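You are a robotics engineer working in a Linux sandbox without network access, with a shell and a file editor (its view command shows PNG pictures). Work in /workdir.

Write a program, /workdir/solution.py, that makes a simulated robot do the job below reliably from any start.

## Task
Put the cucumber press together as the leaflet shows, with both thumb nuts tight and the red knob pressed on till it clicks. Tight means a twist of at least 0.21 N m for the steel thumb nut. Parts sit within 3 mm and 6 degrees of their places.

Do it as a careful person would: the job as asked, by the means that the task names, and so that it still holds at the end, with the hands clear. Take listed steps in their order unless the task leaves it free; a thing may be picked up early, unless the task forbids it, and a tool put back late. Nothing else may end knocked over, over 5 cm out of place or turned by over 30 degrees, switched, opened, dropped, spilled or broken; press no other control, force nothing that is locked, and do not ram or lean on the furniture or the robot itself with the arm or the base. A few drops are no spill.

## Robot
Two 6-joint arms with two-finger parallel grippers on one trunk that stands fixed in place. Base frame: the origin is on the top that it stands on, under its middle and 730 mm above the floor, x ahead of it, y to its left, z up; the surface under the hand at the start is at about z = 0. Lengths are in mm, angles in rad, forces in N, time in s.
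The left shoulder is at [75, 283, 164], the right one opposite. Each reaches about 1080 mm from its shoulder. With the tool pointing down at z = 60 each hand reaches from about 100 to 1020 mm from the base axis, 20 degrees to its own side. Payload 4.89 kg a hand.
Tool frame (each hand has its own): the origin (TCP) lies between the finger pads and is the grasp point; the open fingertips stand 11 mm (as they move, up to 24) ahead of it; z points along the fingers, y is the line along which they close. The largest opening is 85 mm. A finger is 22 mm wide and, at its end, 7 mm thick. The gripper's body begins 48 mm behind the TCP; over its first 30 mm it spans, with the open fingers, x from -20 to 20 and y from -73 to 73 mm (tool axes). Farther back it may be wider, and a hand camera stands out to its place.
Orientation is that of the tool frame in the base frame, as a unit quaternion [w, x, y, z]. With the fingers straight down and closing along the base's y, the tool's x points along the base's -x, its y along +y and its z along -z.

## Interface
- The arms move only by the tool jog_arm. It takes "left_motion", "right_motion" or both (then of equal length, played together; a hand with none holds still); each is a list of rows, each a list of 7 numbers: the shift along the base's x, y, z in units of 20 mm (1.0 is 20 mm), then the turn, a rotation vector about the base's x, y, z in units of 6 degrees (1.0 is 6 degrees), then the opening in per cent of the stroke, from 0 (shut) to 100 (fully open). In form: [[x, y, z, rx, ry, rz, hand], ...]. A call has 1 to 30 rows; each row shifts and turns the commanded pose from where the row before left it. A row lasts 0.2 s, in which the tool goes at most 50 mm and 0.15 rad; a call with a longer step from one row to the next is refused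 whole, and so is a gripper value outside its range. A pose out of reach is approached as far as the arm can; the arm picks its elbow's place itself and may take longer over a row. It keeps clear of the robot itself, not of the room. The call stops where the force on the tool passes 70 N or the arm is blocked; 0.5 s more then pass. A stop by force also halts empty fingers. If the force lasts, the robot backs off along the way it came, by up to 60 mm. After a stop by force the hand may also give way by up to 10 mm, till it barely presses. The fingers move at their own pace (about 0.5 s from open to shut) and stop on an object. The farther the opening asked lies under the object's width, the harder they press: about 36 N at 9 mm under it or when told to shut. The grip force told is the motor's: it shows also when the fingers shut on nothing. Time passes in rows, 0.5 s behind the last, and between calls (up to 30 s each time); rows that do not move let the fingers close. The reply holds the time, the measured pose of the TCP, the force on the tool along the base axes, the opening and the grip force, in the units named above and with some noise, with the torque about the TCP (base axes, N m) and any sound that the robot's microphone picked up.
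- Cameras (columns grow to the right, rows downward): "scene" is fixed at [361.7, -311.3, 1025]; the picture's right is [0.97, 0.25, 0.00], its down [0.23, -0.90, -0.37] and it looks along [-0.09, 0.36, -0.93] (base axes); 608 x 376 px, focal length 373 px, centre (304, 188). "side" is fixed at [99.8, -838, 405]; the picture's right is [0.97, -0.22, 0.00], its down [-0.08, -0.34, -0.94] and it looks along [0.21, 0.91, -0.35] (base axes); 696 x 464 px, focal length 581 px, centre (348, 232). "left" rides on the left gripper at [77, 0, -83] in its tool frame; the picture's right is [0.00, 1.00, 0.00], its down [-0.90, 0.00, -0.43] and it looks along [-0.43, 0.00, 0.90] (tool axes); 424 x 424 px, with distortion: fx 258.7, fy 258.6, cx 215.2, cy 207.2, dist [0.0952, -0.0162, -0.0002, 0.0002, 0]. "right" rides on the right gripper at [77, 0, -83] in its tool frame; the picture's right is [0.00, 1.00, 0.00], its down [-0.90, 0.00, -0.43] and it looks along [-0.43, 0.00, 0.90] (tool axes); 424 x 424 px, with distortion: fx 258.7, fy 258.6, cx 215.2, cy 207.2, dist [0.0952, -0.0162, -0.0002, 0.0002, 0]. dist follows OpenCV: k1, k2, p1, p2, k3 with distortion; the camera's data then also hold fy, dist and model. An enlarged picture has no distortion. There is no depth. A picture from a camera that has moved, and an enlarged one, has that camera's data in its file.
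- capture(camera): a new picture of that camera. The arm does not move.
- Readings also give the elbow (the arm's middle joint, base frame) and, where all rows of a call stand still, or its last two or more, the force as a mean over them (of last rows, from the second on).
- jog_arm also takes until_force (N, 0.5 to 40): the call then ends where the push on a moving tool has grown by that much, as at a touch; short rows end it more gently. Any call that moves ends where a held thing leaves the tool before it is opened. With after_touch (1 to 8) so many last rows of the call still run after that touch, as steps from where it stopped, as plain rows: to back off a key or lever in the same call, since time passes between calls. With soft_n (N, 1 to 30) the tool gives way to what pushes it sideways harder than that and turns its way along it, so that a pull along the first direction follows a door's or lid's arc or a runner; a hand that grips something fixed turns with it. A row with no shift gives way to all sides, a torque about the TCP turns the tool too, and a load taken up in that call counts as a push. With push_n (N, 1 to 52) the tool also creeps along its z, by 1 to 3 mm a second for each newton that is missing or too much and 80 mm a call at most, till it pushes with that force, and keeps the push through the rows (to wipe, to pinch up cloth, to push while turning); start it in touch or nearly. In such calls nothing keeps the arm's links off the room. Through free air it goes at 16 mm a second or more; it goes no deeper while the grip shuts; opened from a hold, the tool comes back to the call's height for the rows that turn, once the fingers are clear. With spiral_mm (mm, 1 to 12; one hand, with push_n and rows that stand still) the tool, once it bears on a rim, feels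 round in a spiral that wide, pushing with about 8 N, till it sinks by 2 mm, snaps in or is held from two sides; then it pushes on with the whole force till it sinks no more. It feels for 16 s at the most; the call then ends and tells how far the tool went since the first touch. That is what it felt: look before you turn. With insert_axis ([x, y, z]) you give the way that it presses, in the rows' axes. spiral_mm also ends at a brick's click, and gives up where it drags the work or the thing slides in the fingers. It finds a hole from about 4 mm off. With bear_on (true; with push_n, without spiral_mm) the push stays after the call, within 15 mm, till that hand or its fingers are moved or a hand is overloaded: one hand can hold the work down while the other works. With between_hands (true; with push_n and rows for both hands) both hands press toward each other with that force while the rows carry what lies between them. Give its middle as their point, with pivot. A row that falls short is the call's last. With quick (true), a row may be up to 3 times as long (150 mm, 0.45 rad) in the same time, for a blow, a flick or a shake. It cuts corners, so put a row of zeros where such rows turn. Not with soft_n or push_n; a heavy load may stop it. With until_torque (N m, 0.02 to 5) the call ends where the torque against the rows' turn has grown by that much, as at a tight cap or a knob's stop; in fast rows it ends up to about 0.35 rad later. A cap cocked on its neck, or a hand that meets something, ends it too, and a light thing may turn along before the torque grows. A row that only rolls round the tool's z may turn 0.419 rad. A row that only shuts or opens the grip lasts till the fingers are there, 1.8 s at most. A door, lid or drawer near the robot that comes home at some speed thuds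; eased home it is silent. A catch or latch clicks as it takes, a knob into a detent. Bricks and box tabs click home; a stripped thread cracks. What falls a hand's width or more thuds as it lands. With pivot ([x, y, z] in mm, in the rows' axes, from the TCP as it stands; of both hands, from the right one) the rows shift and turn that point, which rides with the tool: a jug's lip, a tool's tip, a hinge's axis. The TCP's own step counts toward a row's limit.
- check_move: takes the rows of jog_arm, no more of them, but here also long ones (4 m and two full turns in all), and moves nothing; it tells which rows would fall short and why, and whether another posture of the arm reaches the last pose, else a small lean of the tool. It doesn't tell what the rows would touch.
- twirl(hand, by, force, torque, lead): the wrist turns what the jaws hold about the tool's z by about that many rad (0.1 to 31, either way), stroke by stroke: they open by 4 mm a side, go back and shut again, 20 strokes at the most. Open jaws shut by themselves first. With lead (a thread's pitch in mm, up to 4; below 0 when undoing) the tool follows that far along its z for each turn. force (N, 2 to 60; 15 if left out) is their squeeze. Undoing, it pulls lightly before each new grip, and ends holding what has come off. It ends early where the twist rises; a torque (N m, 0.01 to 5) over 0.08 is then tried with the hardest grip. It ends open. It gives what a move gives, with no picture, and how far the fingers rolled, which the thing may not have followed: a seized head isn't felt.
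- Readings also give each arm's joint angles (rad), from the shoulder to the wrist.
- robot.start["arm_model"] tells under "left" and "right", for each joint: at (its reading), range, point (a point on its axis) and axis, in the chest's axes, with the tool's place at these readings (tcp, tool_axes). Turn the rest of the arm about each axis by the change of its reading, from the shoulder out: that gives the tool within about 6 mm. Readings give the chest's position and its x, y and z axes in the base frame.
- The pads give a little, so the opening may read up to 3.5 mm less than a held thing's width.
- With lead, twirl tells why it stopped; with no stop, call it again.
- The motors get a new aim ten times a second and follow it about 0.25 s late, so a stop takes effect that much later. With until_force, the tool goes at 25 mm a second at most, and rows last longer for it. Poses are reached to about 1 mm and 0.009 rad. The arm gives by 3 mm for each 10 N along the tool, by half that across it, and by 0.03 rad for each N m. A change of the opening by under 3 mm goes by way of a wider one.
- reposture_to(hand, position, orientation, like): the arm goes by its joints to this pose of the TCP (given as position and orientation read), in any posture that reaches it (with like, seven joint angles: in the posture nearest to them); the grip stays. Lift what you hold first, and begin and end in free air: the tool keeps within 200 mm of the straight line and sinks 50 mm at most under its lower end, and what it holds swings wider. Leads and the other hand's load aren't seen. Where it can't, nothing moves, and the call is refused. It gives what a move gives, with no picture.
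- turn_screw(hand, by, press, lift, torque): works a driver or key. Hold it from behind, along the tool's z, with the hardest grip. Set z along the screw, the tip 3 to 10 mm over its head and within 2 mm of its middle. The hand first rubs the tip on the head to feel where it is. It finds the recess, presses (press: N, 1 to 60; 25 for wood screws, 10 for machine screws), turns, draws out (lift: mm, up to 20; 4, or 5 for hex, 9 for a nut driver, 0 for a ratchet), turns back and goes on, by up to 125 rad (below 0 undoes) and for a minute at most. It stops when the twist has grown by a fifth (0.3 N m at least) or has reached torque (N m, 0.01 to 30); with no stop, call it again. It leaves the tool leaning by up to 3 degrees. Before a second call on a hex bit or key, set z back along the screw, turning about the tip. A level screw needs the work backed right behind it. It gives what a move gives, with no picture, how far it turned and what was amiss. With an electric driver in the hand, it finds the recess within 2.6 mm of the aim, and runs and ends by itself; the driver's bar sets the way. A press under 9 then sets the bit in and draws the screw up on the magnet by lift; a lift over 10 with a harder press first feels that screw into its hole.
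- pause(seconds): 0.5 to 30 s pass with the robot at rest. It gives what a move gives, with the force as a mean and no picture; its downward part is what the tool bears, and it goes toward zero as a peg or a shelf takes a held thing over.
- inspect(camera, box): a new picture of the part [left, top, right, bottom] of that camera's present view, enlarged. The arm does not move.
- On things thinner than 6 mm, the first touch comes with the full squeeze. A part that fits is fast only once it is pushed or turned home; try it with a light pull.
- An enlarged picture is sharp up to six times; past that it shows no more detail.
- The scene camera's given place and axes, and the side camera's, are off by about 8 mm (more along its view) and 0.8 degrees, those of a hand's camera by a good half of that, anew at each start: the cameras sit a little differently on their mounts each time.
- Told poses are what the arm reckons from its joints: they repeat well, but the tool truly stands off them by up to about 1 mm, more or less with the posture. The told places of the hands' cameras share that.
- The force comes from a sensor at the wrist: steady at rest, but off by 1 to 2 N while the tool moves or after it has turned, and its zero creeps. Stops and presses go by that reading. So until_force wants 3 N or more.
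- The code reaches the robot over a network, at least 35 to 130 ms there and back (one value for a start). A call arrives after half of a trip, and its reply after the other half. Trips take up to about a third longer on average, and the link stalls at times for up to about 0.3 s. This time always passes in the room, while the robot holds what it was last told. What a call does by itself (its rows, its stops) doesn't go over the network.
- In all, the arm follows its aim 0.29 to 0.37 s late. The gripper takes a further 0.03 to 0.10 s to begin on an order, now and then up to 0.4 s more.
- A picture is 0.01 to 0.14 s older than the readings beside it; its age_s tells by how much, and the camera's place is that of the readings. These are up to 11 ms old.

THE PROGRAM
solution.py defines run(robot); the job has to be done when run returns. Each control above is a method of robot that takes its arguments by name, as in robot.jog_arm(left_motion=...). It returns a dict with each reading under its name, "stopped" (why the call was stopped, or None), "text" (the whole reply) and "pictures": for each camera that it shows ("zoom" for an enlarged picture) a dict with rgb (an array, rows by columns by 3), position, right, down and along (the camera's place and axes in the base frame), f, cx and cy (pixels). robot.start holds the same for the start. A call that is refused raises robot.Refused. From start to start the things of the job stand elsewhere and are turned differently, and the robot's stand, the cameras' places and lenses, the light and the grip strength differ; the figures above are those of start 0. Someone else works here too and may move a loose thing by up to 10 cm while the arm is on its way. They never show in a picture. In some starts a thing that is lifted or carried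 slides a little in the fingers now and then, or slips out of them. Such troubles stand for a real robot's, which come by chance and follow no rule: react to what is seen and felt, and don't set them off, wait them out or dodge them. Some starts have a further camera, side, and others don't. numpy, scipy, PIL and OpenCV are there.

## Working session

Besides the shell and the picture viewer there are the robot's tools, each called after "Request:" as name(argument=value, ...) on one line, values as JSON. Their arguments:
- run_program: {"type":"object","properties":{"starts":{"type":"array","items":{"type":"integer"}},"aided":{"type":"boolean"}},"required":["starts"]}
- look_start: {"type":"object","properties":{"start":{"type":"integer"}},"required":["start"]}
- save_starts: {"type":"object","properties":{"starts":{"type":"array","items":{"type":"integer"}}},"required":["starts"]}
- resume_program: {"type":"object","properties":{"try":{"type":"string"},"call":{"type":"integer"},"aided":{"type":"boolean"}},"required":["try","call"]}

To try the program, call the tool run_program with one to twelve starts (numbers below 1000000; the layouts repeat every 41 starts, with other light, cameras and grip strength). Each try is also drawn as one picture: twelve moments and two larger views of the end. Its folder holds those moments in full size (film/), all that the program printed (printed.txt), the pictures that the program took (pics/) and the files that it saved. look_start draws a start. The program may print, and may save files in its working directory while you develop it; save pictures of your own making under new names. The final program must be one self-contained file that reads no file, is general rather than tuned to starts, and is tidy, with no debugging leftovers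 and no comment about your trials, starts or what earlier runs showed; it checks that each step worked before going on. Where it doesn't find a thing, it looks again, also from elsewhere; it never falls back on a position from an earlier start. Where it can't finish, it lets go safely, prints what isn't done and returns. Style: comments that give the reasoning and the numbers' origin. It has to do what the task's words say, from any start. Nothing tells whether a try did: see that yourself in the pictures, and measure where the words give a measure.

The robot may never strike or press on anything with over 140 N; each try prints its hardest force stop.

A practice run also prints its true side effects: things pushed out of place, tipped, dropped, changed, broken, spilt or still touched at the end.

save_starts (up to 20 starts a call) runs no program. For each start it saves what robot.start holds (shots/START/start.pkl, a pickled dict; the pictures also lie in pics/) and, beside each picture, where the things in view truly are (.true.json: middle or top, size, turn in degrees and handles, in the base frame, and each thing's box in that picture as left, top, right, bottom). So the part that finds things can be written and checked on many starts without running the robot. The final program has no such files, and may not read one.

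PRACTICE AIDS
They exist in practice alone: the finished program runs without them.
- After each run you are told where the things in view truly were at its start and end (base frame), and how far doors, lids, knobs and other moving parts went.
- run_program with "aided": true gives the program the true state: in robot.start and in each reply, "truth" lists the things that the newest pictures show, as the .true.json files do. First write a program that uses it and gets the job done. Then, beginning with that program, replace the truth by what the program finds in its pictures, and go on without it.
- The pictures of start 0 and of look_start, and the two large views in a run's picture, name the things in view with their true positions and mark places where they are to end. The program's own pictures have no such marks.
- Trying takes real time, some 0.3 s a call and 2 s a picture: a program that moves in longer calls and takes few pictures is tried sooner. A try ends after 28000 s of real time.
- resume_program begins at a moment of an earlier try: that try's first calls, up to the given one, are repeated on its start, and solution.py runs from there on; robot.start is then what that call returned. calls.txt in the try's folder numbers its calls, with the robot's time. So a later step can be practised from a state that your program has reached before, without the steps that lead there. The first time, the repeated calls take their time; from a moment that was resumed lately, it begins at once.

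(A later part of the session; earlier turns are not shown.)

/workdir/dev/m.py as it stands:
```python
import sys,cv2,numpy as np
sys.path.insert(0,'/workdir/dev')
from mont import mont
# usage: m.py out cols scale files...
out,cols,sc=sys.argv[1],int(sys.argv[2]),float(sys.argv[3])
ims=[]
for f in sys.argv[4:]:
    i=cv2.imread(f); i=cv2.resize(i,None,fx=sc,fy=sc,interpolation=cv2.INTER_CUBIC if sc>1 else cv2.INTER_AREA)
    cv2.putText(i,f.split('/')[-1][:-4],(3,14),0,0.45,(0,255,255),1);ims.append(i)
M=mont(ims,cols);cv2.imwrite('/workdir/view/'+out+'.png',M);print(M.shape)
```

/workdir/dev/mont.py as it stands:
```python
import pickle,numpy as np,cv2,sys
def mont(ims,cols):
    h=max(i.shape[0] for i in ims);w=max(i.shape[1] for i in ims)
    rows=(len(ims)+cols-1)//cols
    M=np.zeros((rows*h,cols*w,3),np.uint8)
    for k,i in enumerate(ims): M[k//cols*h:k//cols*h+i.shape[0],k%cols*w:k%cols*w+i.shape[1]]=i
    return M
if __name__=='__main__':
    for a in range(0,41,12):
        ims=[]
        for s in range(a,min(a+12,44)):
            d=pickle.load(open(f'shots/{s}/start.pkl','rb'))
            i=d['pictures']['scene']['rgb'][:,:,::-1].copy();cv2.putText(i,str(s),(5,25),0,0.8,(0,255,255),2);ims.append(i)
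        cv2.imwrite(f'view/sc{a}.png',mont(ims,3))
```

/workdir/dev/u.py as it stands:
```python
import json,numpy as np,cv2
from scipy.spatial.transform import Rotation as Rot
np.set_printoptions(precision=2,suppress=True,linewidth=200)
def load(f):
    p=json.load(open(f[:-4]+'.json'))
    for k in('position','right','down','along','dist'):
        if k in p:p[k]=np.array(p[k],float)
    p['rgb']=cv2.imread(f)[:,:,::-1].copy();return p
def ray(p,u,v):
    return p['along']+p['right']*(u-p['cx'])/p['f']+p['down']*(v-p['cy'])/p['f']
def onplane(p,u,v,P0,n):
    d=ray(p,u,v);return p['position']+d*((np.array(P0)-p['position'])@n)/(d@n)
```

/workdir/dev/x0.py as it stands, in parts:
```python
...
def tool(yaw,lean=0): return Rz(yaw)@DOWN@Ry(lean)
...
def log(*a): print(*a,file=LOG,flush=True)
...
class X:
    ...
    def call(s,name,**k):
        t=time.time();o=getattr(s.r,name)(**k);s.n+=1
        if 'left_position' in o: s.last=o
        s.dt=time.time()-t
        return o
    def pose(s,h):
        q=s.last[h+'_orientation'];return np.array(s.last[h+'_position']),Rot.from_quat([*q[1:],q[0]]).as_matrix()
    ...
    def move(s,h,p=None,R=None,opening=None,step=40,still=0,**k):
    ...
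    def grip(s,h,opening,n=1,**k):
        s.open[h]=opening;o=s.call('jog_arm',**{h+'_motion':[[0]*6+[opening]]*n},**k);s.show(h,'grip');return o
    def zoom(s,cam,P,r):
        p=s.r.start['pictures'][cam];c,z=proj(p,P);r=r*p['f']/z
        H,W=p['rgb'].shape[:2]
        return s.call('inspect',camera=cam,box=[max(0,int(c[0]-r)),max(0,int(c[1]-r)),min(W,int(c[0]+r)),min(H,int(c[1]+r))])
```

View /workdir/view/a.png

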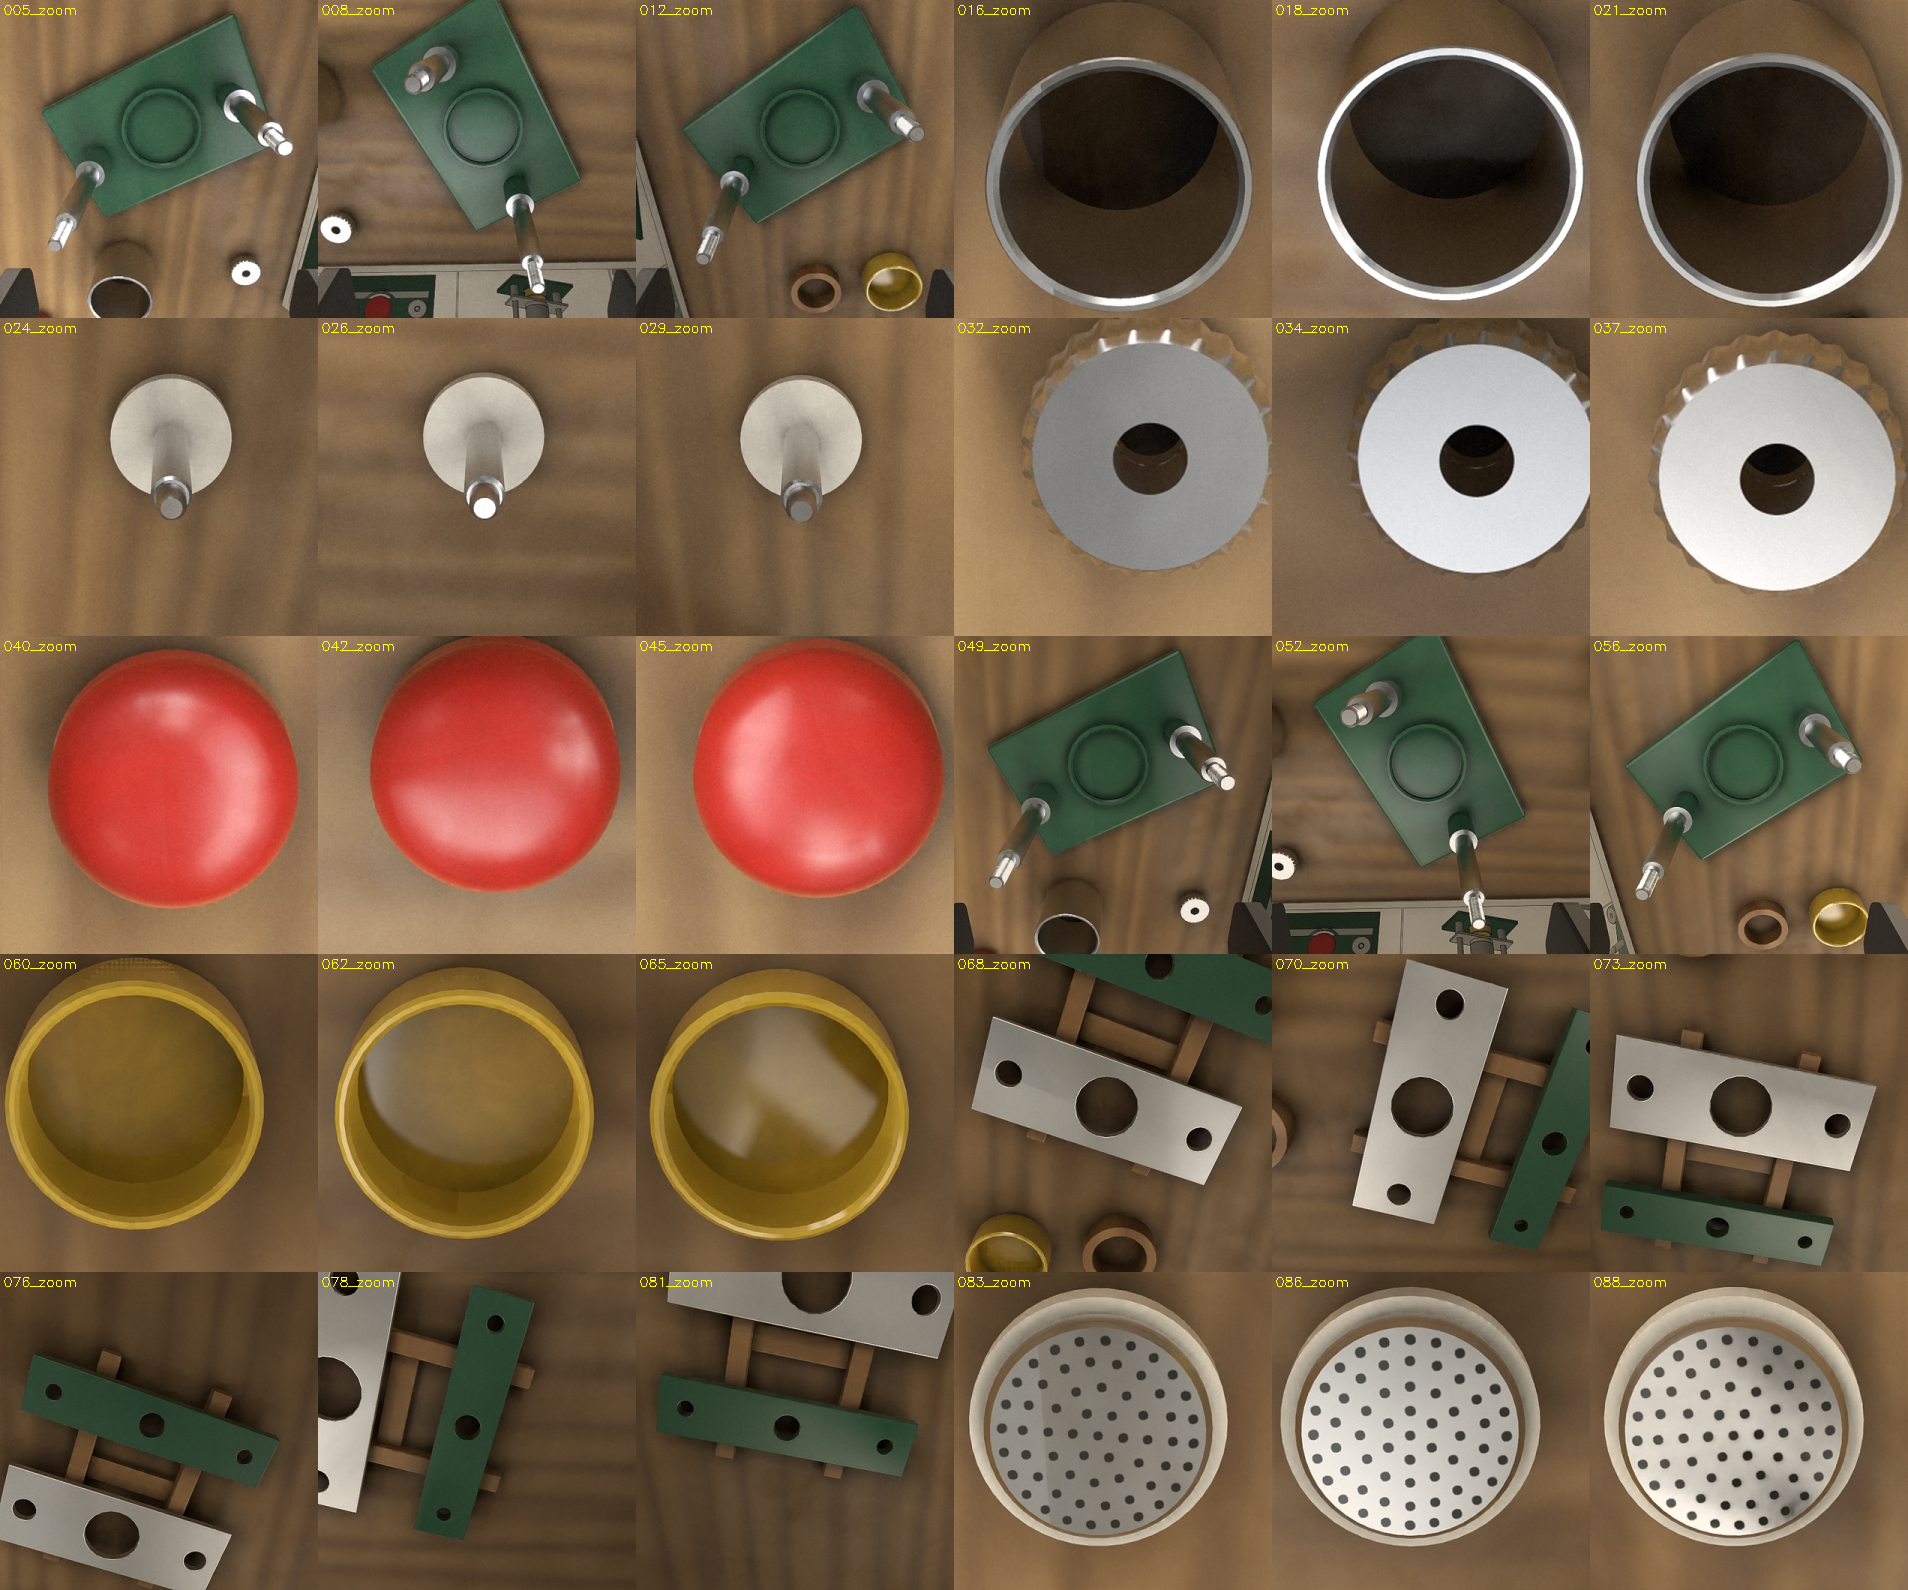

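```bash
cd /workdir; cat >> dev/x0.py <<'E'
def tip(w): return 11+np.sqrt(57.5**2-(w/2-5.5)**2)-44.0
E
cat dev/x0.py > solution.py; cat >> solution.py <<'E'
def run(robot):
    x=X(robot)
    T={}
    for t in x.truth: T.setdefault(t['name'],t)
    x.move('right',[511,-230,400])
    x.move('left',[500,420,420])
    rec=[]
    cam=robot.start['pictures']['side']['position']
    b=T['press base'];a=np.radians(b['yaw'])
    for s in (1,):
        for z in (30,135):
            o=x.zoom('side',[b['centre'][0]+s*59*np.cos(a),b['centre'][1]+s*59*np.sin(a),z],45);rec.append(('base',None,o['pictures']['zoom']))
    for h,names in (('right',[('press barrel',58,35),('press plunger',14,60),('steel thumb nut',30,5),('palm knob',42,8)]),('left',[('strainer funnel',58,19),('juice cup',56,8)])):
        for n,w,zt in names:
            o=x.call('capture',camera='scene')
            t=([q for q in o['truth'] if q['name']==n]+[T[n]])[0];c=t['centre']
            x.move(h,[c[0],c[1],280],tool(0),100)
            x.move(h,[c[0],c[1],zt+tip(w)],tool(0),min(100,(w+20)/.85),still=3)
            x.grip(h,(w+4)/.85);x.grip(h,0,3)
            o=x.call('capture',camera=h)
            x.move(h,[c[0],c[1],280],still=3)
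            o=x.call('capture',camera=h)
            P=np.array([330,-300,280.]) if h=='right' else np.array([330,-200,280.])
            d=P-cam;yaw=np.arctan2(d[1],d[0]);el=np.arctan2(-d[2],np.hypot(*d[:2]))
            for e in (el,el+.6):
                x.move(h,P,tool(yaw,e),still=2)
                o=x.zoom('side',P+x.pose(h)[1][:,2]*(zt+tip(w)-t['size'][2]/2),max(t['size'])*.5+14);rec.append((n,x.pose(h),o['pictures']['zoom']))
            x.move(h,[c[0],c[1],280],tool(0))
            x.move(h,[c[0],c[1],zt+tip(w)+.5],tool(0),still=1)
            x.grip(h,100)
            x.move(h,[c[0],c[1],280],tool(0))
        x.move(h,[500,-600 if h=='right' else 480,400],tool(0))
    pickle.dump((rec,x.truth),open('rec.pkl','wb'))
E
```

```text
(no output)
```

Request:
run_program(starts=[2], aided=true)

```text
start 2: the program ran to its end; ended at 157 s after 102 calls; force stops 0; side effects: none; picture: runs/008_start2/film.png
truly, at the start (base frame, mm): press base middle [371.0, -49.0, 76.0], turned -151.0 degrees; juice cup middle [288.0, 113.0, 13.0], turned -80.0 degrees; press shelf middle [349.0, 229.0, 15.0], turned -15.0 degrees; strainer funnel middle [189.0, 60.0, 16.0], turned 59.0 degrees; press barrel middle [345.0, -195.0, 30.0], turned -8.0 degrees; press plunger middle [500.0, -339.0, 47.0], turned -177.0 degrees; press yoke middle [370.0, 309.0, 17.0], turned -15.0 degrees; steel thumb nut middle [184.0, -147.0, 8.0], turned -153.0 degrees; steel thumb nut middle [466.0, -187.0, 8.0], turned -40.0 degrees; palm knob middle [248.0, -284.0, 13.0], turned -43.0 degrees; cucumber press leaflet middle [608.0, -21.0, 133.0], turned -89.0 degrees; bar rest middle [359.0, 265.0, 6.0], turned -15.0 degrees; cell cap middle [465.0, -515.0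, 13.0], turned -90.0 degrees; strainer rest middle [365.0, 120.0, 9.0], turned -90.0 degrees; cell cap middle [390.0, -515.0, 13.0], turned -90.0 degrees
truly, at the end (base frame, mm): press base middle [371.0, -49.0, 76.0], turned -151.0 degrees; juice cup middle [290.0, 113.0, 13.0], turned -80.0 degrees; press shelf middle [349.0, 229.0, 15.0], turned -15.0 degrees; strainer funnel middle [232.0, 162.0, 16.0], turned 54.0 degrees; press barrel middle [345.0, -195.0, 30.0], turned -9.0 degrees; press plunger middle [500.0, -339.0, 47.0], turned -173.0 degrees; press yoke middle [370.0, 309.0, 17.0], turned -15.0 degrees; steel thumb nut middle [184.0, -148.0, 8.0], turned -153.0 degrees; steel thumb nut middle [466.0, -187.0, 8.0], turned -40.0 degrees; palm knob middle [250.0, -272.0, 13.0], turned -45.0 degrees; cell cap middle [465.0, -515.0, 13.0], turned -90.0 degrees; gear cover middle [380.0, -605.0, 17.0], turned -180.0 degrees; cell cap middle [390.0, -515.0, 13.0], turned -90.0 degrees; cover rest middle [380.0, -605.0, 6.0], turned 0.0 degrees; round cell middle [320.0, -515.0, 25.0], turned -90.0 degrees; skewer drive leaflet middle [614.0, -880.0, 133.0], turned -90.0 degrees
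```

```bash
cd /workdir; sed 's/\["right joints allow.*\]"\]//; s/\["left joints allow.*\]"\]//' runs/008_start2/log.txt | awk 'NR>=3' | grep -E "grip|thud|sound|left the|280.\]" | cut -c1-190 | head -70;  python3 dev/m.py a 4 0.7 runs/008_start2/pics/*_zoom.png; python3 dev/m.py b 6 0.75 $(ls runs/008_start2/pics/*_{left,right}.png | grep -v /000_)
```

```text
6 move [ 345. -195.  280.] 5.5 [344.7, -194.7, 280.6] [0.001, 0.0, 1.0, 0.0] F [0.0, -0.1, 0.3] M [0.02, -0.03, -0.01] w 85.2 0.0 None dt 1.4 
8 grip 9.1 [345.3, -195.2, 54.2] [0.0, 0.0, 1.0, 0.0] F [0.1, -0.3, 0.0] M [0.04, -0.02, 0.01] w 62.0 0.0 None dt 0.8 
9 grip 10.7 [345.2, -195.4, 54.4] [0.001, -0.001, 1.0, 0.0] F [0.3, 0.7, 0.7] M [0.15, -0.01, 0.0] w 57.2 28.9 None dt 2.1 
11 move [ 345. -195.  280.] 13.4 [345.3, -195.1, 280.1] [0.0, 0.0, 1.0, -0.002] F [-0.2, 0.0, -2.6] M [-0.01, -0.06, 0.0] w 57.2 29.1 None dt 3.2 
13 move [ 330. -300.  280.] 16.6 [329.9, -299.3, 280.2] [-0.132, -0.574, 0.803, -0.093] F [0.3, 2.1, -0.6] M [-0.04, -0.08, 0.13] w 57.2 29.4 None dt 4.1 
15 move [ 330. -300.  280.] 18.9 [331.1, -300.2, 279.7] [-0.359, -0.522, 0.729, -0.258] F [-0.4, 2.7, -1.0] M [0.09, -0.31, 0.26] w 57.2 29.8 None dt 2.8 
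17 move [ 345. -195.  280.] 22.0 [344.3, -194.9, 280.0] [-0.001, -0.002, 1.0, 0.001] F [0.0, -0.3, -2.2] M [0.03, -0.03, -0.02] w 57.2 29.8 None dt 4.2 
19 grip 25.3 [344.9, -194.6, 54.9] [0.001, 0.002, 1.0, -0.001] F [0.0, 0.0, 0.4] M [-0.01, -0.01, 0.02] w 84.8 0.0 None dt 1.0 
20 move [ 345. -195.  280.] 27.2 [344.8, -195.0, 279.8] [0.002, -0.003, 1.0, 0.001] F [-0.2, -0.3, -0.2] M [0.03, -0.02, -0.01] w 84.8 0.0 None dt 1.5 
22 move [ 500. -339.  280.] 29.4 [500.6, -340.0, 279.8] [-0.001, 0.001, 1.0, -0.001] F [-0.5, 0.1, 0.2] M [-0.03, -0.07, -0.01] w 84.8 0.1 None dt 1.7 
24 grip 32.9 [500.1, -338.2, 84.1] [-0.001, 0.001, 1.0, 0.0] F [-0.2, 0.2, 0.5] M [-0.04, -0.03, 0.01] w 18.0 0.0 None dt 0.8 
25 grip 34.5 [500.1, -338.2, 84.2] [-0.001, 0.001, 1.0, 0.0] F [0.3, 0.0, 0.8] M [-0.04, -0.02, 0.0] w 14.0 29.8 None dt 1.8 
27 move [ 500. -339.  280.] 36.9 [499.7, -339.1, 280.1] [-0.002, 0.001, 1.0, 0.0] F [-0.1, -0.2, -1.7] M [0.03, -0.01, -0.03] w 14.0 29.8 None dt 2.6 
29 move [ 330. -300.  280.] 40.2 [330.2, -300.6, 280.4] [-0.13, -0.575, 0.802, -0.092] F [0.6, 1.8, 0.9] M [0.05, -0.08, 0.12] w 14.0 30.0 None dt 3.6 
31 move [ 330. -300.  280.] 42.6 [330.2, -300.3, 280.3] [-0.357, -0.523, 0.729, -0.258] F [-0.3, 2.7, -0.2] M [0.08, -0.3, 0.24] w 14.0 29.5 None dt 2.6 
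33 move [ 500. -339.  280.] 45.6 [499.4, -338.9, 280.3] [-0.003, 0.001, 1.0, -0.001] F [0.2, -0.1, -1.2] M [-0.01, 0.04, 0.0] w 14.0 30.0 None dt 3.6 
35 grip 49.0 [499.7, -338.1, 84.2] [-0.001, 0.0, 1.0, -0.001] F [0.2, -0.1, 0.3] M [0.0, 0.02, 0.01] w 85.2 0.2 None dt 1.2 
36 move [ 500. -339.  280.] 50.7 [499.9, -340.0, 280.5] [0.004, 0.0, 1.0, 0.003] F [0.2, -0.2, -0.3] M [0.03, 0.04, -0.01] w 85.2 0.1 None dt 1.4 
38 move [ 184. -147.  280.] 53.8 [184.1, -147.0, 279.5] [-0.001, 0.0, 1.0, 0.001] F [0.1, -0.5, 0.1] M [0.07, 0.0, -0.01] w 85.2 0.1 None dt 2.4 
40 grip 57.7 [183.8, -146.6, 28.6] [-0.004, 0.001, 1.0, 0.0] F [0.1, -0.3, 0.1] M [0.04, 0.0, 0.0] w 34.4 0.0 None dt 1.1 
41 grip 59.4 [183.8, -146.6, 28.6] [-0.004, 0.001, 1.0, 0.0] F [-0.3, -0.5, 0.4] M [0.03, -0.03, 0.01] w 30.0 30.0 None dt 1.8 
43 move [ 184. -147.  280.] 62.2 [184.5, -147.3, 280.2] [-0.004, 0.001, 1.0, 0.0] F [0.1, 0.1, -0.6] M [0.0, -0.01, 0.01] w 30.0 30.3 None dt 3.6 
45 move [ 330. -300.  280.] 65.5 [330.4, -300.7, 280.1] [-0.128, -0.578, 0.801, -0.093] F [0.0, 1.7, 1.2] M [0.0, -0.12, 0.14] w 30.0 30.1 None dt 3.6 
47 move [ 330. -300.  280.] 67.8 [330.6, -299.4, 280.2] [-0.361, -0.522, 0.729, -0.258] F [-0.6, 2.5, 0.5] M [0.02, -0.31, 0.27] w 30.0 29.4 None dt 2.6 
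49 move [ 184. -147.  280.] 70.9 [183.6, -146.5, 280.6] [0.003, -0.001, 1.0, 0.001] F [0.1, -0.2, -0.4] M [0.02, -0.01, -0.03] w 30.0 29.6 None dt 3.8 
51 grip 74.6 [183.8, -148.2, 28.7] [-0.002, 0.003, 1.0, -0.003] F [0.2, -0.3, 0.4] M [0.03, 0.01, -0.02] w 85.2 0.0 None dt 1.3 
52 move [ 184. -147.  280.] 76.8 [184.0, -145.9, 280.5] [0.003, -0.002, 1.0, 0.001] F [0.0, 0.0, -0.2] M [0.0, 0.0, 0.0] w 85.2 0.0 None dt 1.8 
54 move [ 248. -284.  280.] 78.4 [248.3, -284.2, 279.9] [-0.004, 0.002, 1.0, 0.002] F [0.3, 0.1, 0.1] M [-0.02, 0.05, 0.0] w 85.2 0.1 None dt 1.3 
56 grip 81.7 [248.8, -283.9, 46.7] [0.001, -0.003, 1.0, -0.004] F [0.1, -0.2, 0.3] M [0.03, 0.0, -0.01] w 46.4 0.0 None dt 0.9 
57 grip 83.3 [248.8, -283.8, 49.7] [0.001, -0.003, 1.0, -0.003] F [-2.0, 0.6, 9.8] M [0.02, 0.1, -0.01] w 0.0 19.9 None dt 1.9 
59 move [ 248. -284.  280.] 84.5 [247.9, -284.0, 63.6] [0.0, -0.002, 1.0, -0.004] F [-0.2, 0.1, 0.0] M [-0.01, -0.03, 0.0] w 0.0 21.8 stopped in row 3 (right hand): the held thing left the t
61 move [ 330. -300.  280.] 87.7 [329.3, -299.4, 279.8] [-0.129, -0.575, 0.803, -0.092] F [0.3, 2.0, 1.6] M [-0.06, -0.08, 0.1] w 0.0 21.5 None dt 2.3 
63 move [ 330. -300.  280.] 90.0 [330.4, -299.8, 279.4] [-0.36, -0.523, 0.728, -0.259] F [-0.4, 2.4, 1.2] M [0.07, -0.26, 0.26] w 0.0 21.8 None dt 1.6 
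65 move [ 248. -284.  280.] 93.1 [247.9, -284.8, 280.3] [0.001, 0.001, 1.0, 0.003] F [0.4, -0.3, -0.2] M [0.07, 0.04, 0.01] w 0.0 20.9 None dt 2.1 
67 grip 97.6 [247.1, -284.6, 49.9] [0.0, 0.0, 1.0, -0.002] F [0.0, -0.5, 0.2] M [0.07, 0.01, 0.01] w 85.2 0.1 None dt 2.8 
68 move [ 248. -284.  280.] 99.6 [248.1, -283.5, 277.1] [0.002, 0.0, 1.0, -0.002] F [0.1, -0.6, 0.2] M [0.08, -0.01, 0.0] w 85.2 0.1 None dt 1.6 
71 move [189.  60. 280.] 106.1 [188.3, 60.6, 279.4] [0.0, 0.0, 1.0, 0.001] F [0.6, 0.2, -0.4] M [-0.03, 0.07, 0.0] w 85.2 0.0 None dt 2.2 
73 grip 110.1 [189.5, 60.2, 38.8] [0.0, 0.0, 1.0, 0.0] F [0.3, 0.6, -0.4] M [-0.09, 0.05, 0.01] w 62.4 0.1 None dt 1.1 
74 grip 111.8 [189.4, 60.2, 38.7] [0.0, 0.0, 1.0, 0.0] F [0.2, 0.7, 0.0] M [-0.1, 0.03, 0.01] w 0.0 24.3 None dt 1.2 
76 move [189.  60. 280.] 114.7 [188.9, 60.6, 280.1] [0.0, 0.0, 1.0, 0.0] F [0.4, 0.4, -0.8] M [-0.05, 0.05, 0.0] w 0.0 24.3 None dt 1.9 
78 move [ 330. -200.  280.] 118.0 [330.2, -201.2, 280.0] [-0.108, -0.598, 0.79, -0.083] F [-0.2, 3.0, -1.5] M [-0.51, 0.03, 0.21] w 0.0 24.3 None dt 2.3 
80 move [ 330. -200.  280.] 120.2 [330.1, -200.1, 280.3] [-0.338, -0.545, 0.723, -0.256] F [1.3, 4.8, -2.2] M [-0.73, 0.23, 0.22] w 0.0 24.2 None dt 1.5 
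82 move [189.  60. 280.] 123.3 [189.1, 59.7, 280.1] [-0.001, 0.0, 1.0, -0.001] F [0.3, 0.5, 0.3] M [-0.06, 0.03, 0.01] w 0.0 23.3 None dt 1.6 
84 grip 127.2 [188.8, 59.8, 39.5] [0.001, 0.0, 1.0, 0.001] F [0.5, 0.3, -0.2] M [-0.04, 0.07, 0.0] w 84.8 0.0 None dt 0.8 
85 move [189.  60. 280.] 129.3 [188.8, 60.4, 280.2] [0.002, 0.0, 1.0, 0.0] F [0.0, 0.3, -0.5] M [-0.05, 0.01, 0.01] w 84.8 0.1 None dt 1.2 
87 move [288. 113. 280.] 130.8 [288.6, 112.0, 280.4] [-0.005, 0.001, 1.0, -0.001] F [0.1, 0.2, -0.1] M [-0.04, -0.01, 0.0] w 84.8 0.1 None dt 0.8 
89 grip 134.9 [287.1, 113.2, 27.1] [0.004, 0.001, 1.0, 0.001] F [0.3, 0.2, 0.0] M [-0.04, 0.06, 0.0] w 60.0 0.1 None dt 0.7 
90 grip 136.7 [287.1, 113.2, 27.3] [0.004, 0.001, 1.0, 0.001] F [0.8, 0.0, -0.2] M [-0.02, 0.09, 0.0] w 55.2 29.3 None dt 1.4 
92 move [288. 113. 280.] 139.5 [287.9, 113.4, 279.5] [0.003, 0.001, 1.0, 0.001] F [0.4, -0.2, -1.0] M [0.02, 0.05, -0.01] w 55.2 29.7 None dt 3.5 
94 move [ 330. -200.  280.] 142.8 [330.1, -199.7, 280.7] [-0.111, -0.598, 0.79, -0.082] F [-0.3, 2.2, -2.1] M [-0.4, 0.01, 0.19] w 55.2 29.6 None dt 3.6 
96 move [ 330. -200.  280.] 145.1 [330.4, -200.5, 280.7] [-0.338, -0.545, 0.723, -0.256] F [1.2, 4.5, -2.7] M [-0.68, 0.22, 0.19] w 55.2 29.5 None dt 2.9 
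98 move [288. 113. 280.] 148.2 [287.4, 112.7, 279.1] [0.001, -0.002, 1.0, -0.001] F [0.2, -0.4, -1.4] M [0.05, 0.0, 0.01] w 54.8 29.4 None dt 3.9 
100 grip 151.7 [288.2, 112.9, 28.7] [-0.002, 0.003, 1.0, 0.002] F [0.1, -0.3, 0.0] M [0.03, 0.02, 0.01] w 85.2 0.1 None dt 0.8 
101 move [288. 113. 280.] 153.8 [287.5, 113.4, 280.1] [0.003, -0.002, 1.0, -0.001] F [0.6, 0.1, -1.0] M [-0.03, 0.07, -0.01] w 85.2 0.1 None dt 1.1 
(1300, 1948, 3)
(636, 1908, 3)
```

View /workdir/view/a.png

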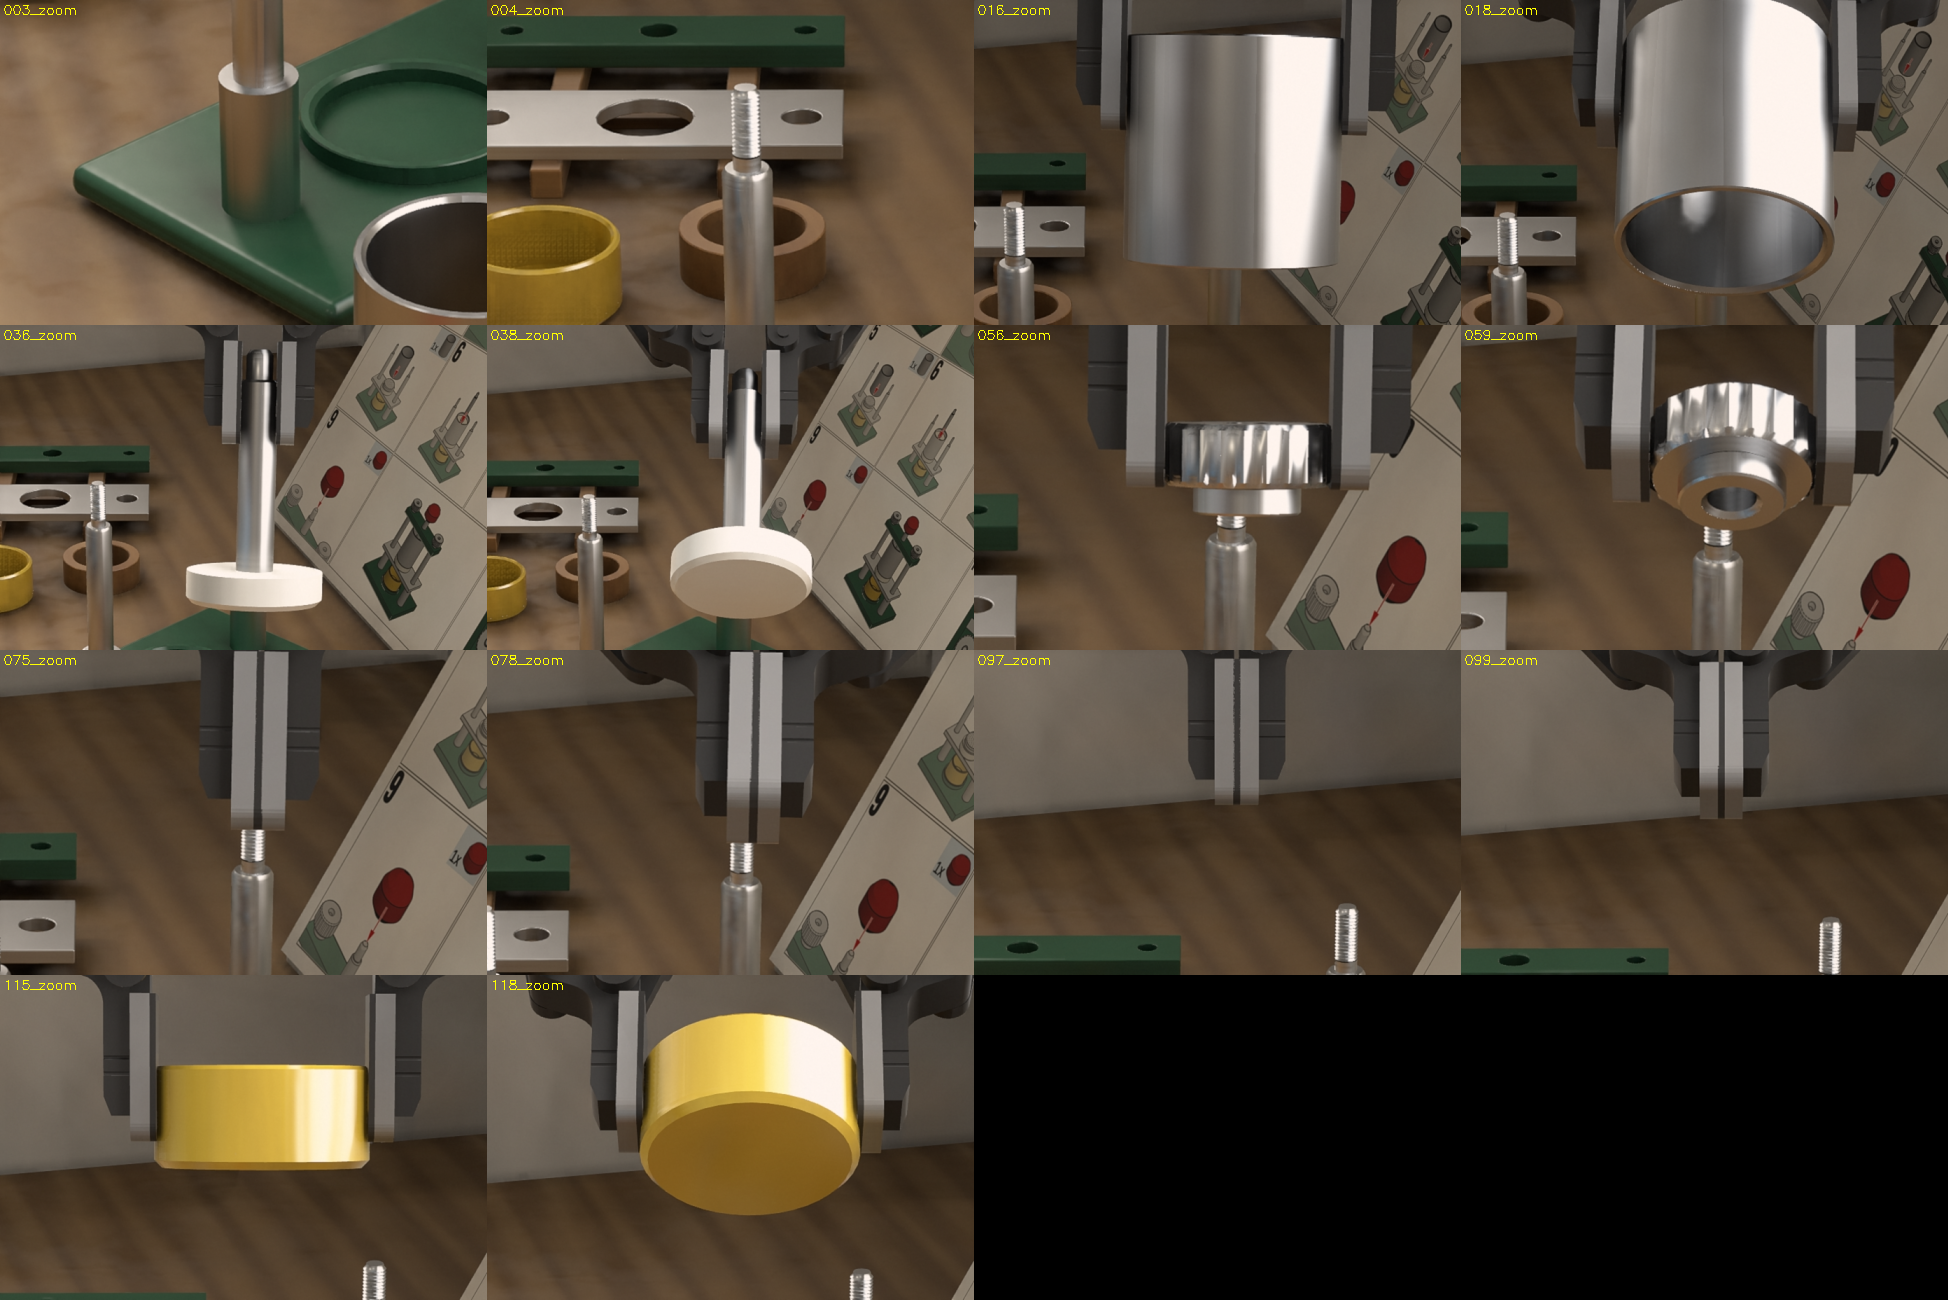

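View /workdir/view/b.png

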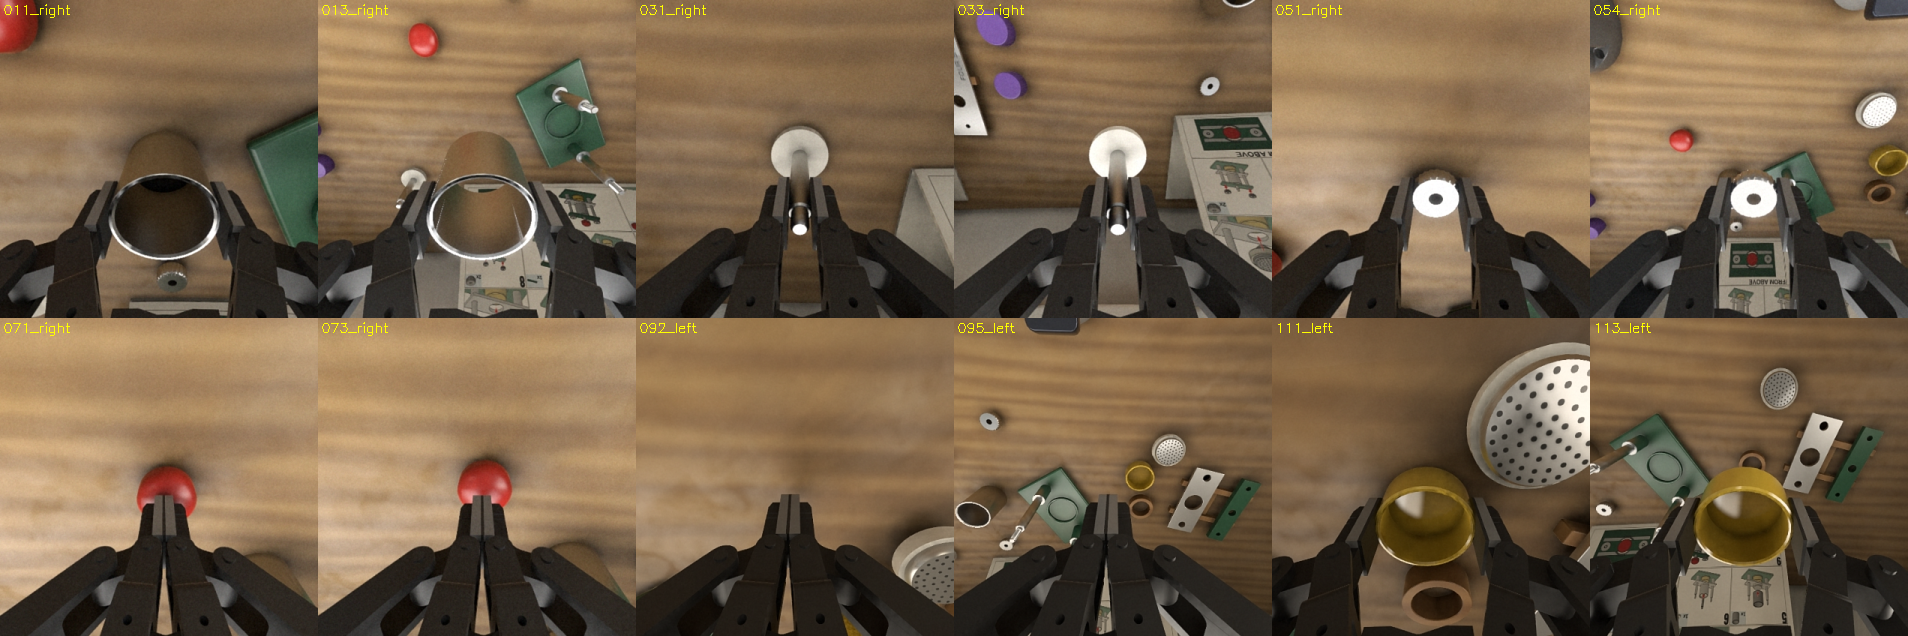

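```bash
cd /workdir; grep -E "^(55|59|66|72) " runs/008_start2/log.txt | cut -c1-600; python3 - <<'E'
import sys;sys.path.insert(0,'dev')
from u import *
import pickle
from mont import mont
# orthorectified radial profiles
rec,tr=pickle.load(open('runs/007_start2/rec.pkl','rb'))
T={}
for t in tr:T.setdefault(t['name'],t)
def ortho(p,c,z,half,s,a=0):
    g=np.arange(-half,half+1e-6,s);U,V=np.meshgrid(g,g)
    X=c[0]+U*np.cos(a)-V*np.sin(a);Y=c[1]+U*np.sin(a)+V*np.cos(a)
    d=np.stack([X,Y,0*X+z],-1)-p['position'];w=d@p['along']
    return cv2.remap(p['rgb'],(p['cx']+p['f']*(d@p['right'])/w).astype('f4'),(p['cy']+p['f']*(d@p['down'])/w).astype('f4'),cv2.INTER_LINEAR)
for h,n,pose,p in rec:
    if n in('press shelf','press yoke'):
        t=T[n];o=ortho(p,t['centre'],t['foot_top_z'][1],90,.25,np.radians(t['yaw'])).astype(float)
        m=((o[...,2]/(o[...,0]+1))>.72).astype('u1')
        cs,hi=cv2.findContours(m,cv2.RETR_CCOMP,cv2.CHAIN_APPROX_NONE)
        print(n,[(np.round(np.array(r[0])*.25-90,1).tolist(),np.round(np.array(r[1])*.25,1).tolist()) for c,k in zip(cs,hi[0]) if cv2.contourArea(c)>500 for r in [cv2.minAreaRect(c) if k[3]<0 else cv2.fitEllipse(c)] if abs(r[0][1]*.25-90)<12])
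# base heights
b=T['press base'];a=np.radians(b['yaw']);P=np.array([b['centre'][0]+58*np.cos(a),b['centre'][1]+58*np.sin(a),0])
for f,pts in (('003',[('collar top L',219,76),('collar top R',298,78),('foot L',221,205),('foot R',300,207),('col L',232,30),('col R',283,30)]),('004',[('top',745-487,88),('stud L',731-487,120),('stud R',760-487,120),('sh',747-487,168),('sh L',722-487,175),('sh R',772-487,175)])):
    p=load(f'runs/008_start2/pics/{f}_zoom.png');n=P-p['position'];n[2]=0;n/=np.linalg.norm(n);t=np.array([n[1],-n[0],0])
    for nm,u,v in pts:
        q=onplane(p,u/.7,v/.7,P,n)-P;print(nm,round(q@t,1),round(q[2],1))
E
```

```text
55 move [ 248.   -284.     30.37] 80.6 [247.6, -284.4, 46.6] [0.0, -0.003, 1.0, 0.001] F [0.1, -0.3, 0.2] M [0.06, 0.03, 0.01] w 62.4 0.1 None dt 1.6 ["right hand out of reach, approached as far as the arm can: row 7 (row 7: the arm would meet the robot's body; short by 16.0 mm and 0.0 rad)", "right joints allow a turn about the tool's z of: [2.967, -2.967]"]
59 move [ 248. -284.  280.] 84.5 [247.9, -284.0, 63.6] [0.0, -0.002, 1.0, -0.004] F [-0.2, 0.1, 0.0] M [-0.01, -0.03, 0.0] w 0.0 21.8 stopped in row 3 (right hand): the held thing left the tool; the commanded pose is now the measured one dt 0.8 ["right joints allow a turn about the tool's z of: [2.967, -2.967]", 'stopped in row 3 (right hand): the held thing left the tool; the commanded pose is now the measured one']
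66 move [ 248.   -284.     30.87] 95.3 [247.1, -284.5, 49.9] [0.0, 0.0, 1.0, -0.002] F [-2.3, -0.7, 9.6] M [0.02, 0.02, 0.01] w 0.0 19.9 None dt 1.6 ["right hand out of reach, approached as far as the arm can: row 7 (row 7: the arm would meet the robot's body; short by 15.0 mm and 0.0 rad)", "right joints allow a turn about the tool's z of: [0.0, -2.967]"]
72 move [189.    60.    38.48] 108.9 [189.4, 60.3, 38.8] [0.0, 0.0, 1.0, 0.0] F [0.7, 0.5, -0.2] M [-0.08, 0.11, 0.02] w 78.4 0.1 None dt 2.0 ["left joints allow a turn about the tool's z of: [3.84, -2.094]"]
press shelf [([-6.5, 2.4], [152.5, 56.2]), ([-66.7, 2.3], [15.2, 15.3]), ([53.7, 2.0], [15.1, 15.5]), ([-6.5, 2.2], [36.9, 37.2])]
press shelf [([-3.1, -5.3], [56.3, 152.4]), ([-63.2, -5.1], [14.9, 15.5]), ([57.1, -5.5], [15.1, 15.5]), ([-3.0, -5.3], [36.9, 37.2])]
press shelf [([4.5, -2.5], [152.5, 56.5]), ([-55.7, -2.2], [15.1, 15.5]), ([64.7, -2.7], [14.8, 15.6]), ([4.4, -2.4], [36.8, 37.3])]
press yoke [([-5.9, 2.4], [34.2, 152.3]), ([-66.0, 2.5], [9.3, 9.4]), ([54.2, 2.2], [9.1, 9.5]), ([-5.9, 2.3], [15.1, 15.3])]
press yoke [([-2.4, -5.2], [34.4, 152.4]), ([-62.4, -4.9], [8.7, 9.4]), ([57.5, -5.3], [8.6, 9.6]), ([-2.2, -5.1], [15.0, 15.2])]
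press yoke [([5.6, -2.8], [35.8, 152.3]), ([-54.5, -2.1], [8.3, 9.7]), ([65.7, -2.3], [9.0, 9.4]), ([5.5, -2.2], [15.0, 15.2])]
collar top L -7.6 57.4
collar top R 14.1 56.1
foot L -7.9 16.6
foot R 14.2 15.3
col L -3.7 71.4
col R 10.2 71.0
top 3.1 157.4
stud L -0.9 148.0
stud R 7.1 147.8
sh 3.2 133.5
sh L -3.7 131.5
sh R 10.2 131.2
```

```bash
cd /workdir; python3 - <<'E'
import sys;sys.path.insert(0,'dev')
from u import *
import pickle
for s in (0,1,2,3,4,5,6,7,41,82):
    d=pickle.load(open(f'shots/{s}/start.pkl','rb'))
    for h in('left',):
        q=d[h+'_orientation'];R=Rot.from_quat([*q[1:],q[0]]).as_matrix();p=d['pictures'][h]
        print(s,h,R.T@(p['position']-d[h+'_position']),np.round(R.T@p['along'],3).tolist(),p['f'],p['cx'],p['cy'],p['rgb'].shape,p.get('dist'),d['arm_model'][h]['point'][0],d['arm_model']['right']['point'][0],q)
S=set()
for s in range(44):
    d=pickle.load(open(f'shots/{s}/start.pkl','rb'))
    S.add((tuple(d['arm_model']['left']['point'][0]),tuple(d['arm_model']['right']['point'][0]),tuple(np.round(d['left_orientation'],1)+0),tuple(np.round(d['right_orientation'],1)+0),d['pictures']['left']['f']))
print(S)
E
cat dev/x0.py > solution.py; cat >> solution.py <<'E'
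import re
def run(robot):
    x=X(robot)
    x.move('right',[450,-330,400],tool(0))
    x.move('left',[500,420,420],tool(0))
    def chk(h,wps,op=70):
        p0,R0=x.pose(h);y0=0;rows=[]
        for p,y in wps:
            rows.append([*map(float,(np.array(p)-p0)/20),0,0,float(np.degrees(y-y0)/6),op]);p0=np.array(p,float);y0=y
        t=x.call('check_move',**{h+'_motion':rows})['text']
        m=re.search(r'\(row (\d+): (.*?); short by ([\d.]+)',t)
        return (int(m[1]),m[2][-12:],float(m[3])) if m else (0,'',0)
    B=np.array([60,-420.])
    for az in (-.4,.7,1.7):
      for z in (25,55,85,150,220,300):
        out=[]
        for yaw in (-2.3,-1.57,-.8,0,.8,1.57,2.3):
            u=np.array([np.cos(az),np.sin(az)])
            r=chk('right',[([*(B+u*330),350],yaw+(az-.6)*.0),([*(B+u*330),z],yaw),([*(B+u*130),z],yaw)])
            out.append('%d'%(130+r[2]) if r[0]==3 and 'body' in r[1] else str(r))
        log('az',az,'z',z,out)
    for y in (-150,-75,0,75,150):
      for z in (25,85,150,300):
        out=[]
        for yaw in (-1.57,0,1.57,2.9):
            r=chk('right',[([300,y,350],yaw),([300,y,z],yaw),([-50,y,z],yaw)])
            out.append('%d'%(-50+r[2]) if r[0] in(0,3) else str(r))
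        log('y',y,'z',z,out)
    # tracking
    p,R=x.pose('right');rng=np.random.default_rng(0)
    for d in ([-5,5,-6],[0,0,0],[0,0,-1],[.01,0,0],[.01,0,0],[.01,0,0],[0,.01,0],[0,.01,0],[0,-.02,0],[0,0,1],[0,0,-1],[2,0,0],[-2,0,0],[0,2,0],[0,-2,0],[0,0,0]):
        n=5 if np.abs(d).max()>2 else 1
        p=p+np.array(d)*20;x.call('jog_arm',right_motion=[[*(np.array(d)/n).tolist(),0,0,0,100]]*n);log(d,x.pose('right')[0]-p,x.last['right_orientation'])
    x.move('right',[230,-150,300],tool(2.4));x.call('capture',camera='right')
    x.call('capture',camera='side')
E
```

```text
0 left [ 76.    0.1 -83. ] [-0.43, -0.0, 0.903] 258.7 215.2 207.2 (424, 424, 3) [ 0.1  -0.02 -0.    0.    0.  ] [60.0, 420.0, 0.0] [60.0, -420.0, 0.0] [0.0, 0.0, 1.0, 0.0]
1 left [ 77.4   0.4 -83.3] [-0.43, -0.002, 0.903] 258.7 215.2 207.2 (424, 424, 3) [ 0.1  -0.02 -0.    0.    0.  ] [60.0, 420.0, 0.0] [60.0, -420.0, 0.0] [0.0, 0.0, 1.0, 0.0]
2 left [ 77.4   0.5 -83.1] [-0.431, 0.001, 0.902] 258.7 215.2 207.2 (424, 424, 3) [ 0.1  -0.02 -0.    0.    0.  ] [60.0, 420.0, 0.0] [60.0, -420.0, 0.0] [0.0, 0.0, 1.0, 0.0]
3 left [ 77.2   -0.77 -83.3 ] [-0.431, 0.002, 0.902] 258.7 215.2 207.2 (424, 424, 3) [ 0.1  -0.02 -0.    0.    0.  ] [60.0, 420.0, 0.0] [60.0, -420.0, 0.0] [0.0, 0.0, 1.0, -0.001]
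4 left [ 77.4   -0.45 -83.3 ] [-0.432, -0.001, 0.902] 258.7 215.2 207.2 (424, 424, 3) [ 0.1  -0.02 -0.    0.    0.  ] [60.0, 420.0, 0.0] [60.0, -420.0, 0.0] [0.0, -0.001, 1.0, 0.0]
5 left [ 74.4  -1.3 -77.4] [-0.429, 0.0, 0.904] 258.7 215.2 207.2 (424, 424, 3) [ 0.1  -0.02 -0.    0.    0.  ] [60.0, 420.0, 0.0] [60.0, -420.0, 0.0] [0.0, 0.0, 1.0, 0.0]
6 left [ 77.2   0.9 -83.3] [-0.429, 0.0, 0.904] 258.7 215.2 207.2 (424, 424, 3) [ 0.1  -0.02 -0.    0.    0.  ] [60.0, 420.0, 0.0] [60.0, -420.0, 0.0] [0.0, 0.0, 1.0, 0.0]
7 left [ 77.7   0.6 -83.2] [-0.429, -0.001, 0.903] 258.7 215.2 207.2 (424, 424, 3) [ 0.1  -0.02 -0.    0.    0.  ] [60.0, 420.0, 0.0] [60.0, -420.0, 0.0] [0.0, 0.0, 1.0, 0.0]
41 left [ 76.3  -0.5 -83.1] [-0.43, -0.002, 0.903] 258.7 215.2 207.2 (424, 424, 3) [ 0.1  -0.02 -0.    0.    0.  ] [60.0, 420.0, 0.0] [60.0, -420.0, 0.0] [0.0, 0.0, 1.0, 0.0]
82 left [ 77.6  -0.2 -83.4] [-0.431, -0.001, 0.902] 258.7 215.2 207.2 (424, 424, 3) [ 0.1  -0.02 -0.    0.    0.  ] [60.0, 420.0, 0.0] [60.0, -420.0, 0.0] [0.0, 0.0, 1.0, 0.0]
{((60.0, 420.0, 0.0), (60.0, -420.0, 0.0), (np.float64(0.0), np.float64(0.0), np.float64(1.0), np.float64(0.0)), (np.float64(0.0), np.float64(0.0), np.float64(1.0), np.float64(0.0)), 258.7)}
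```

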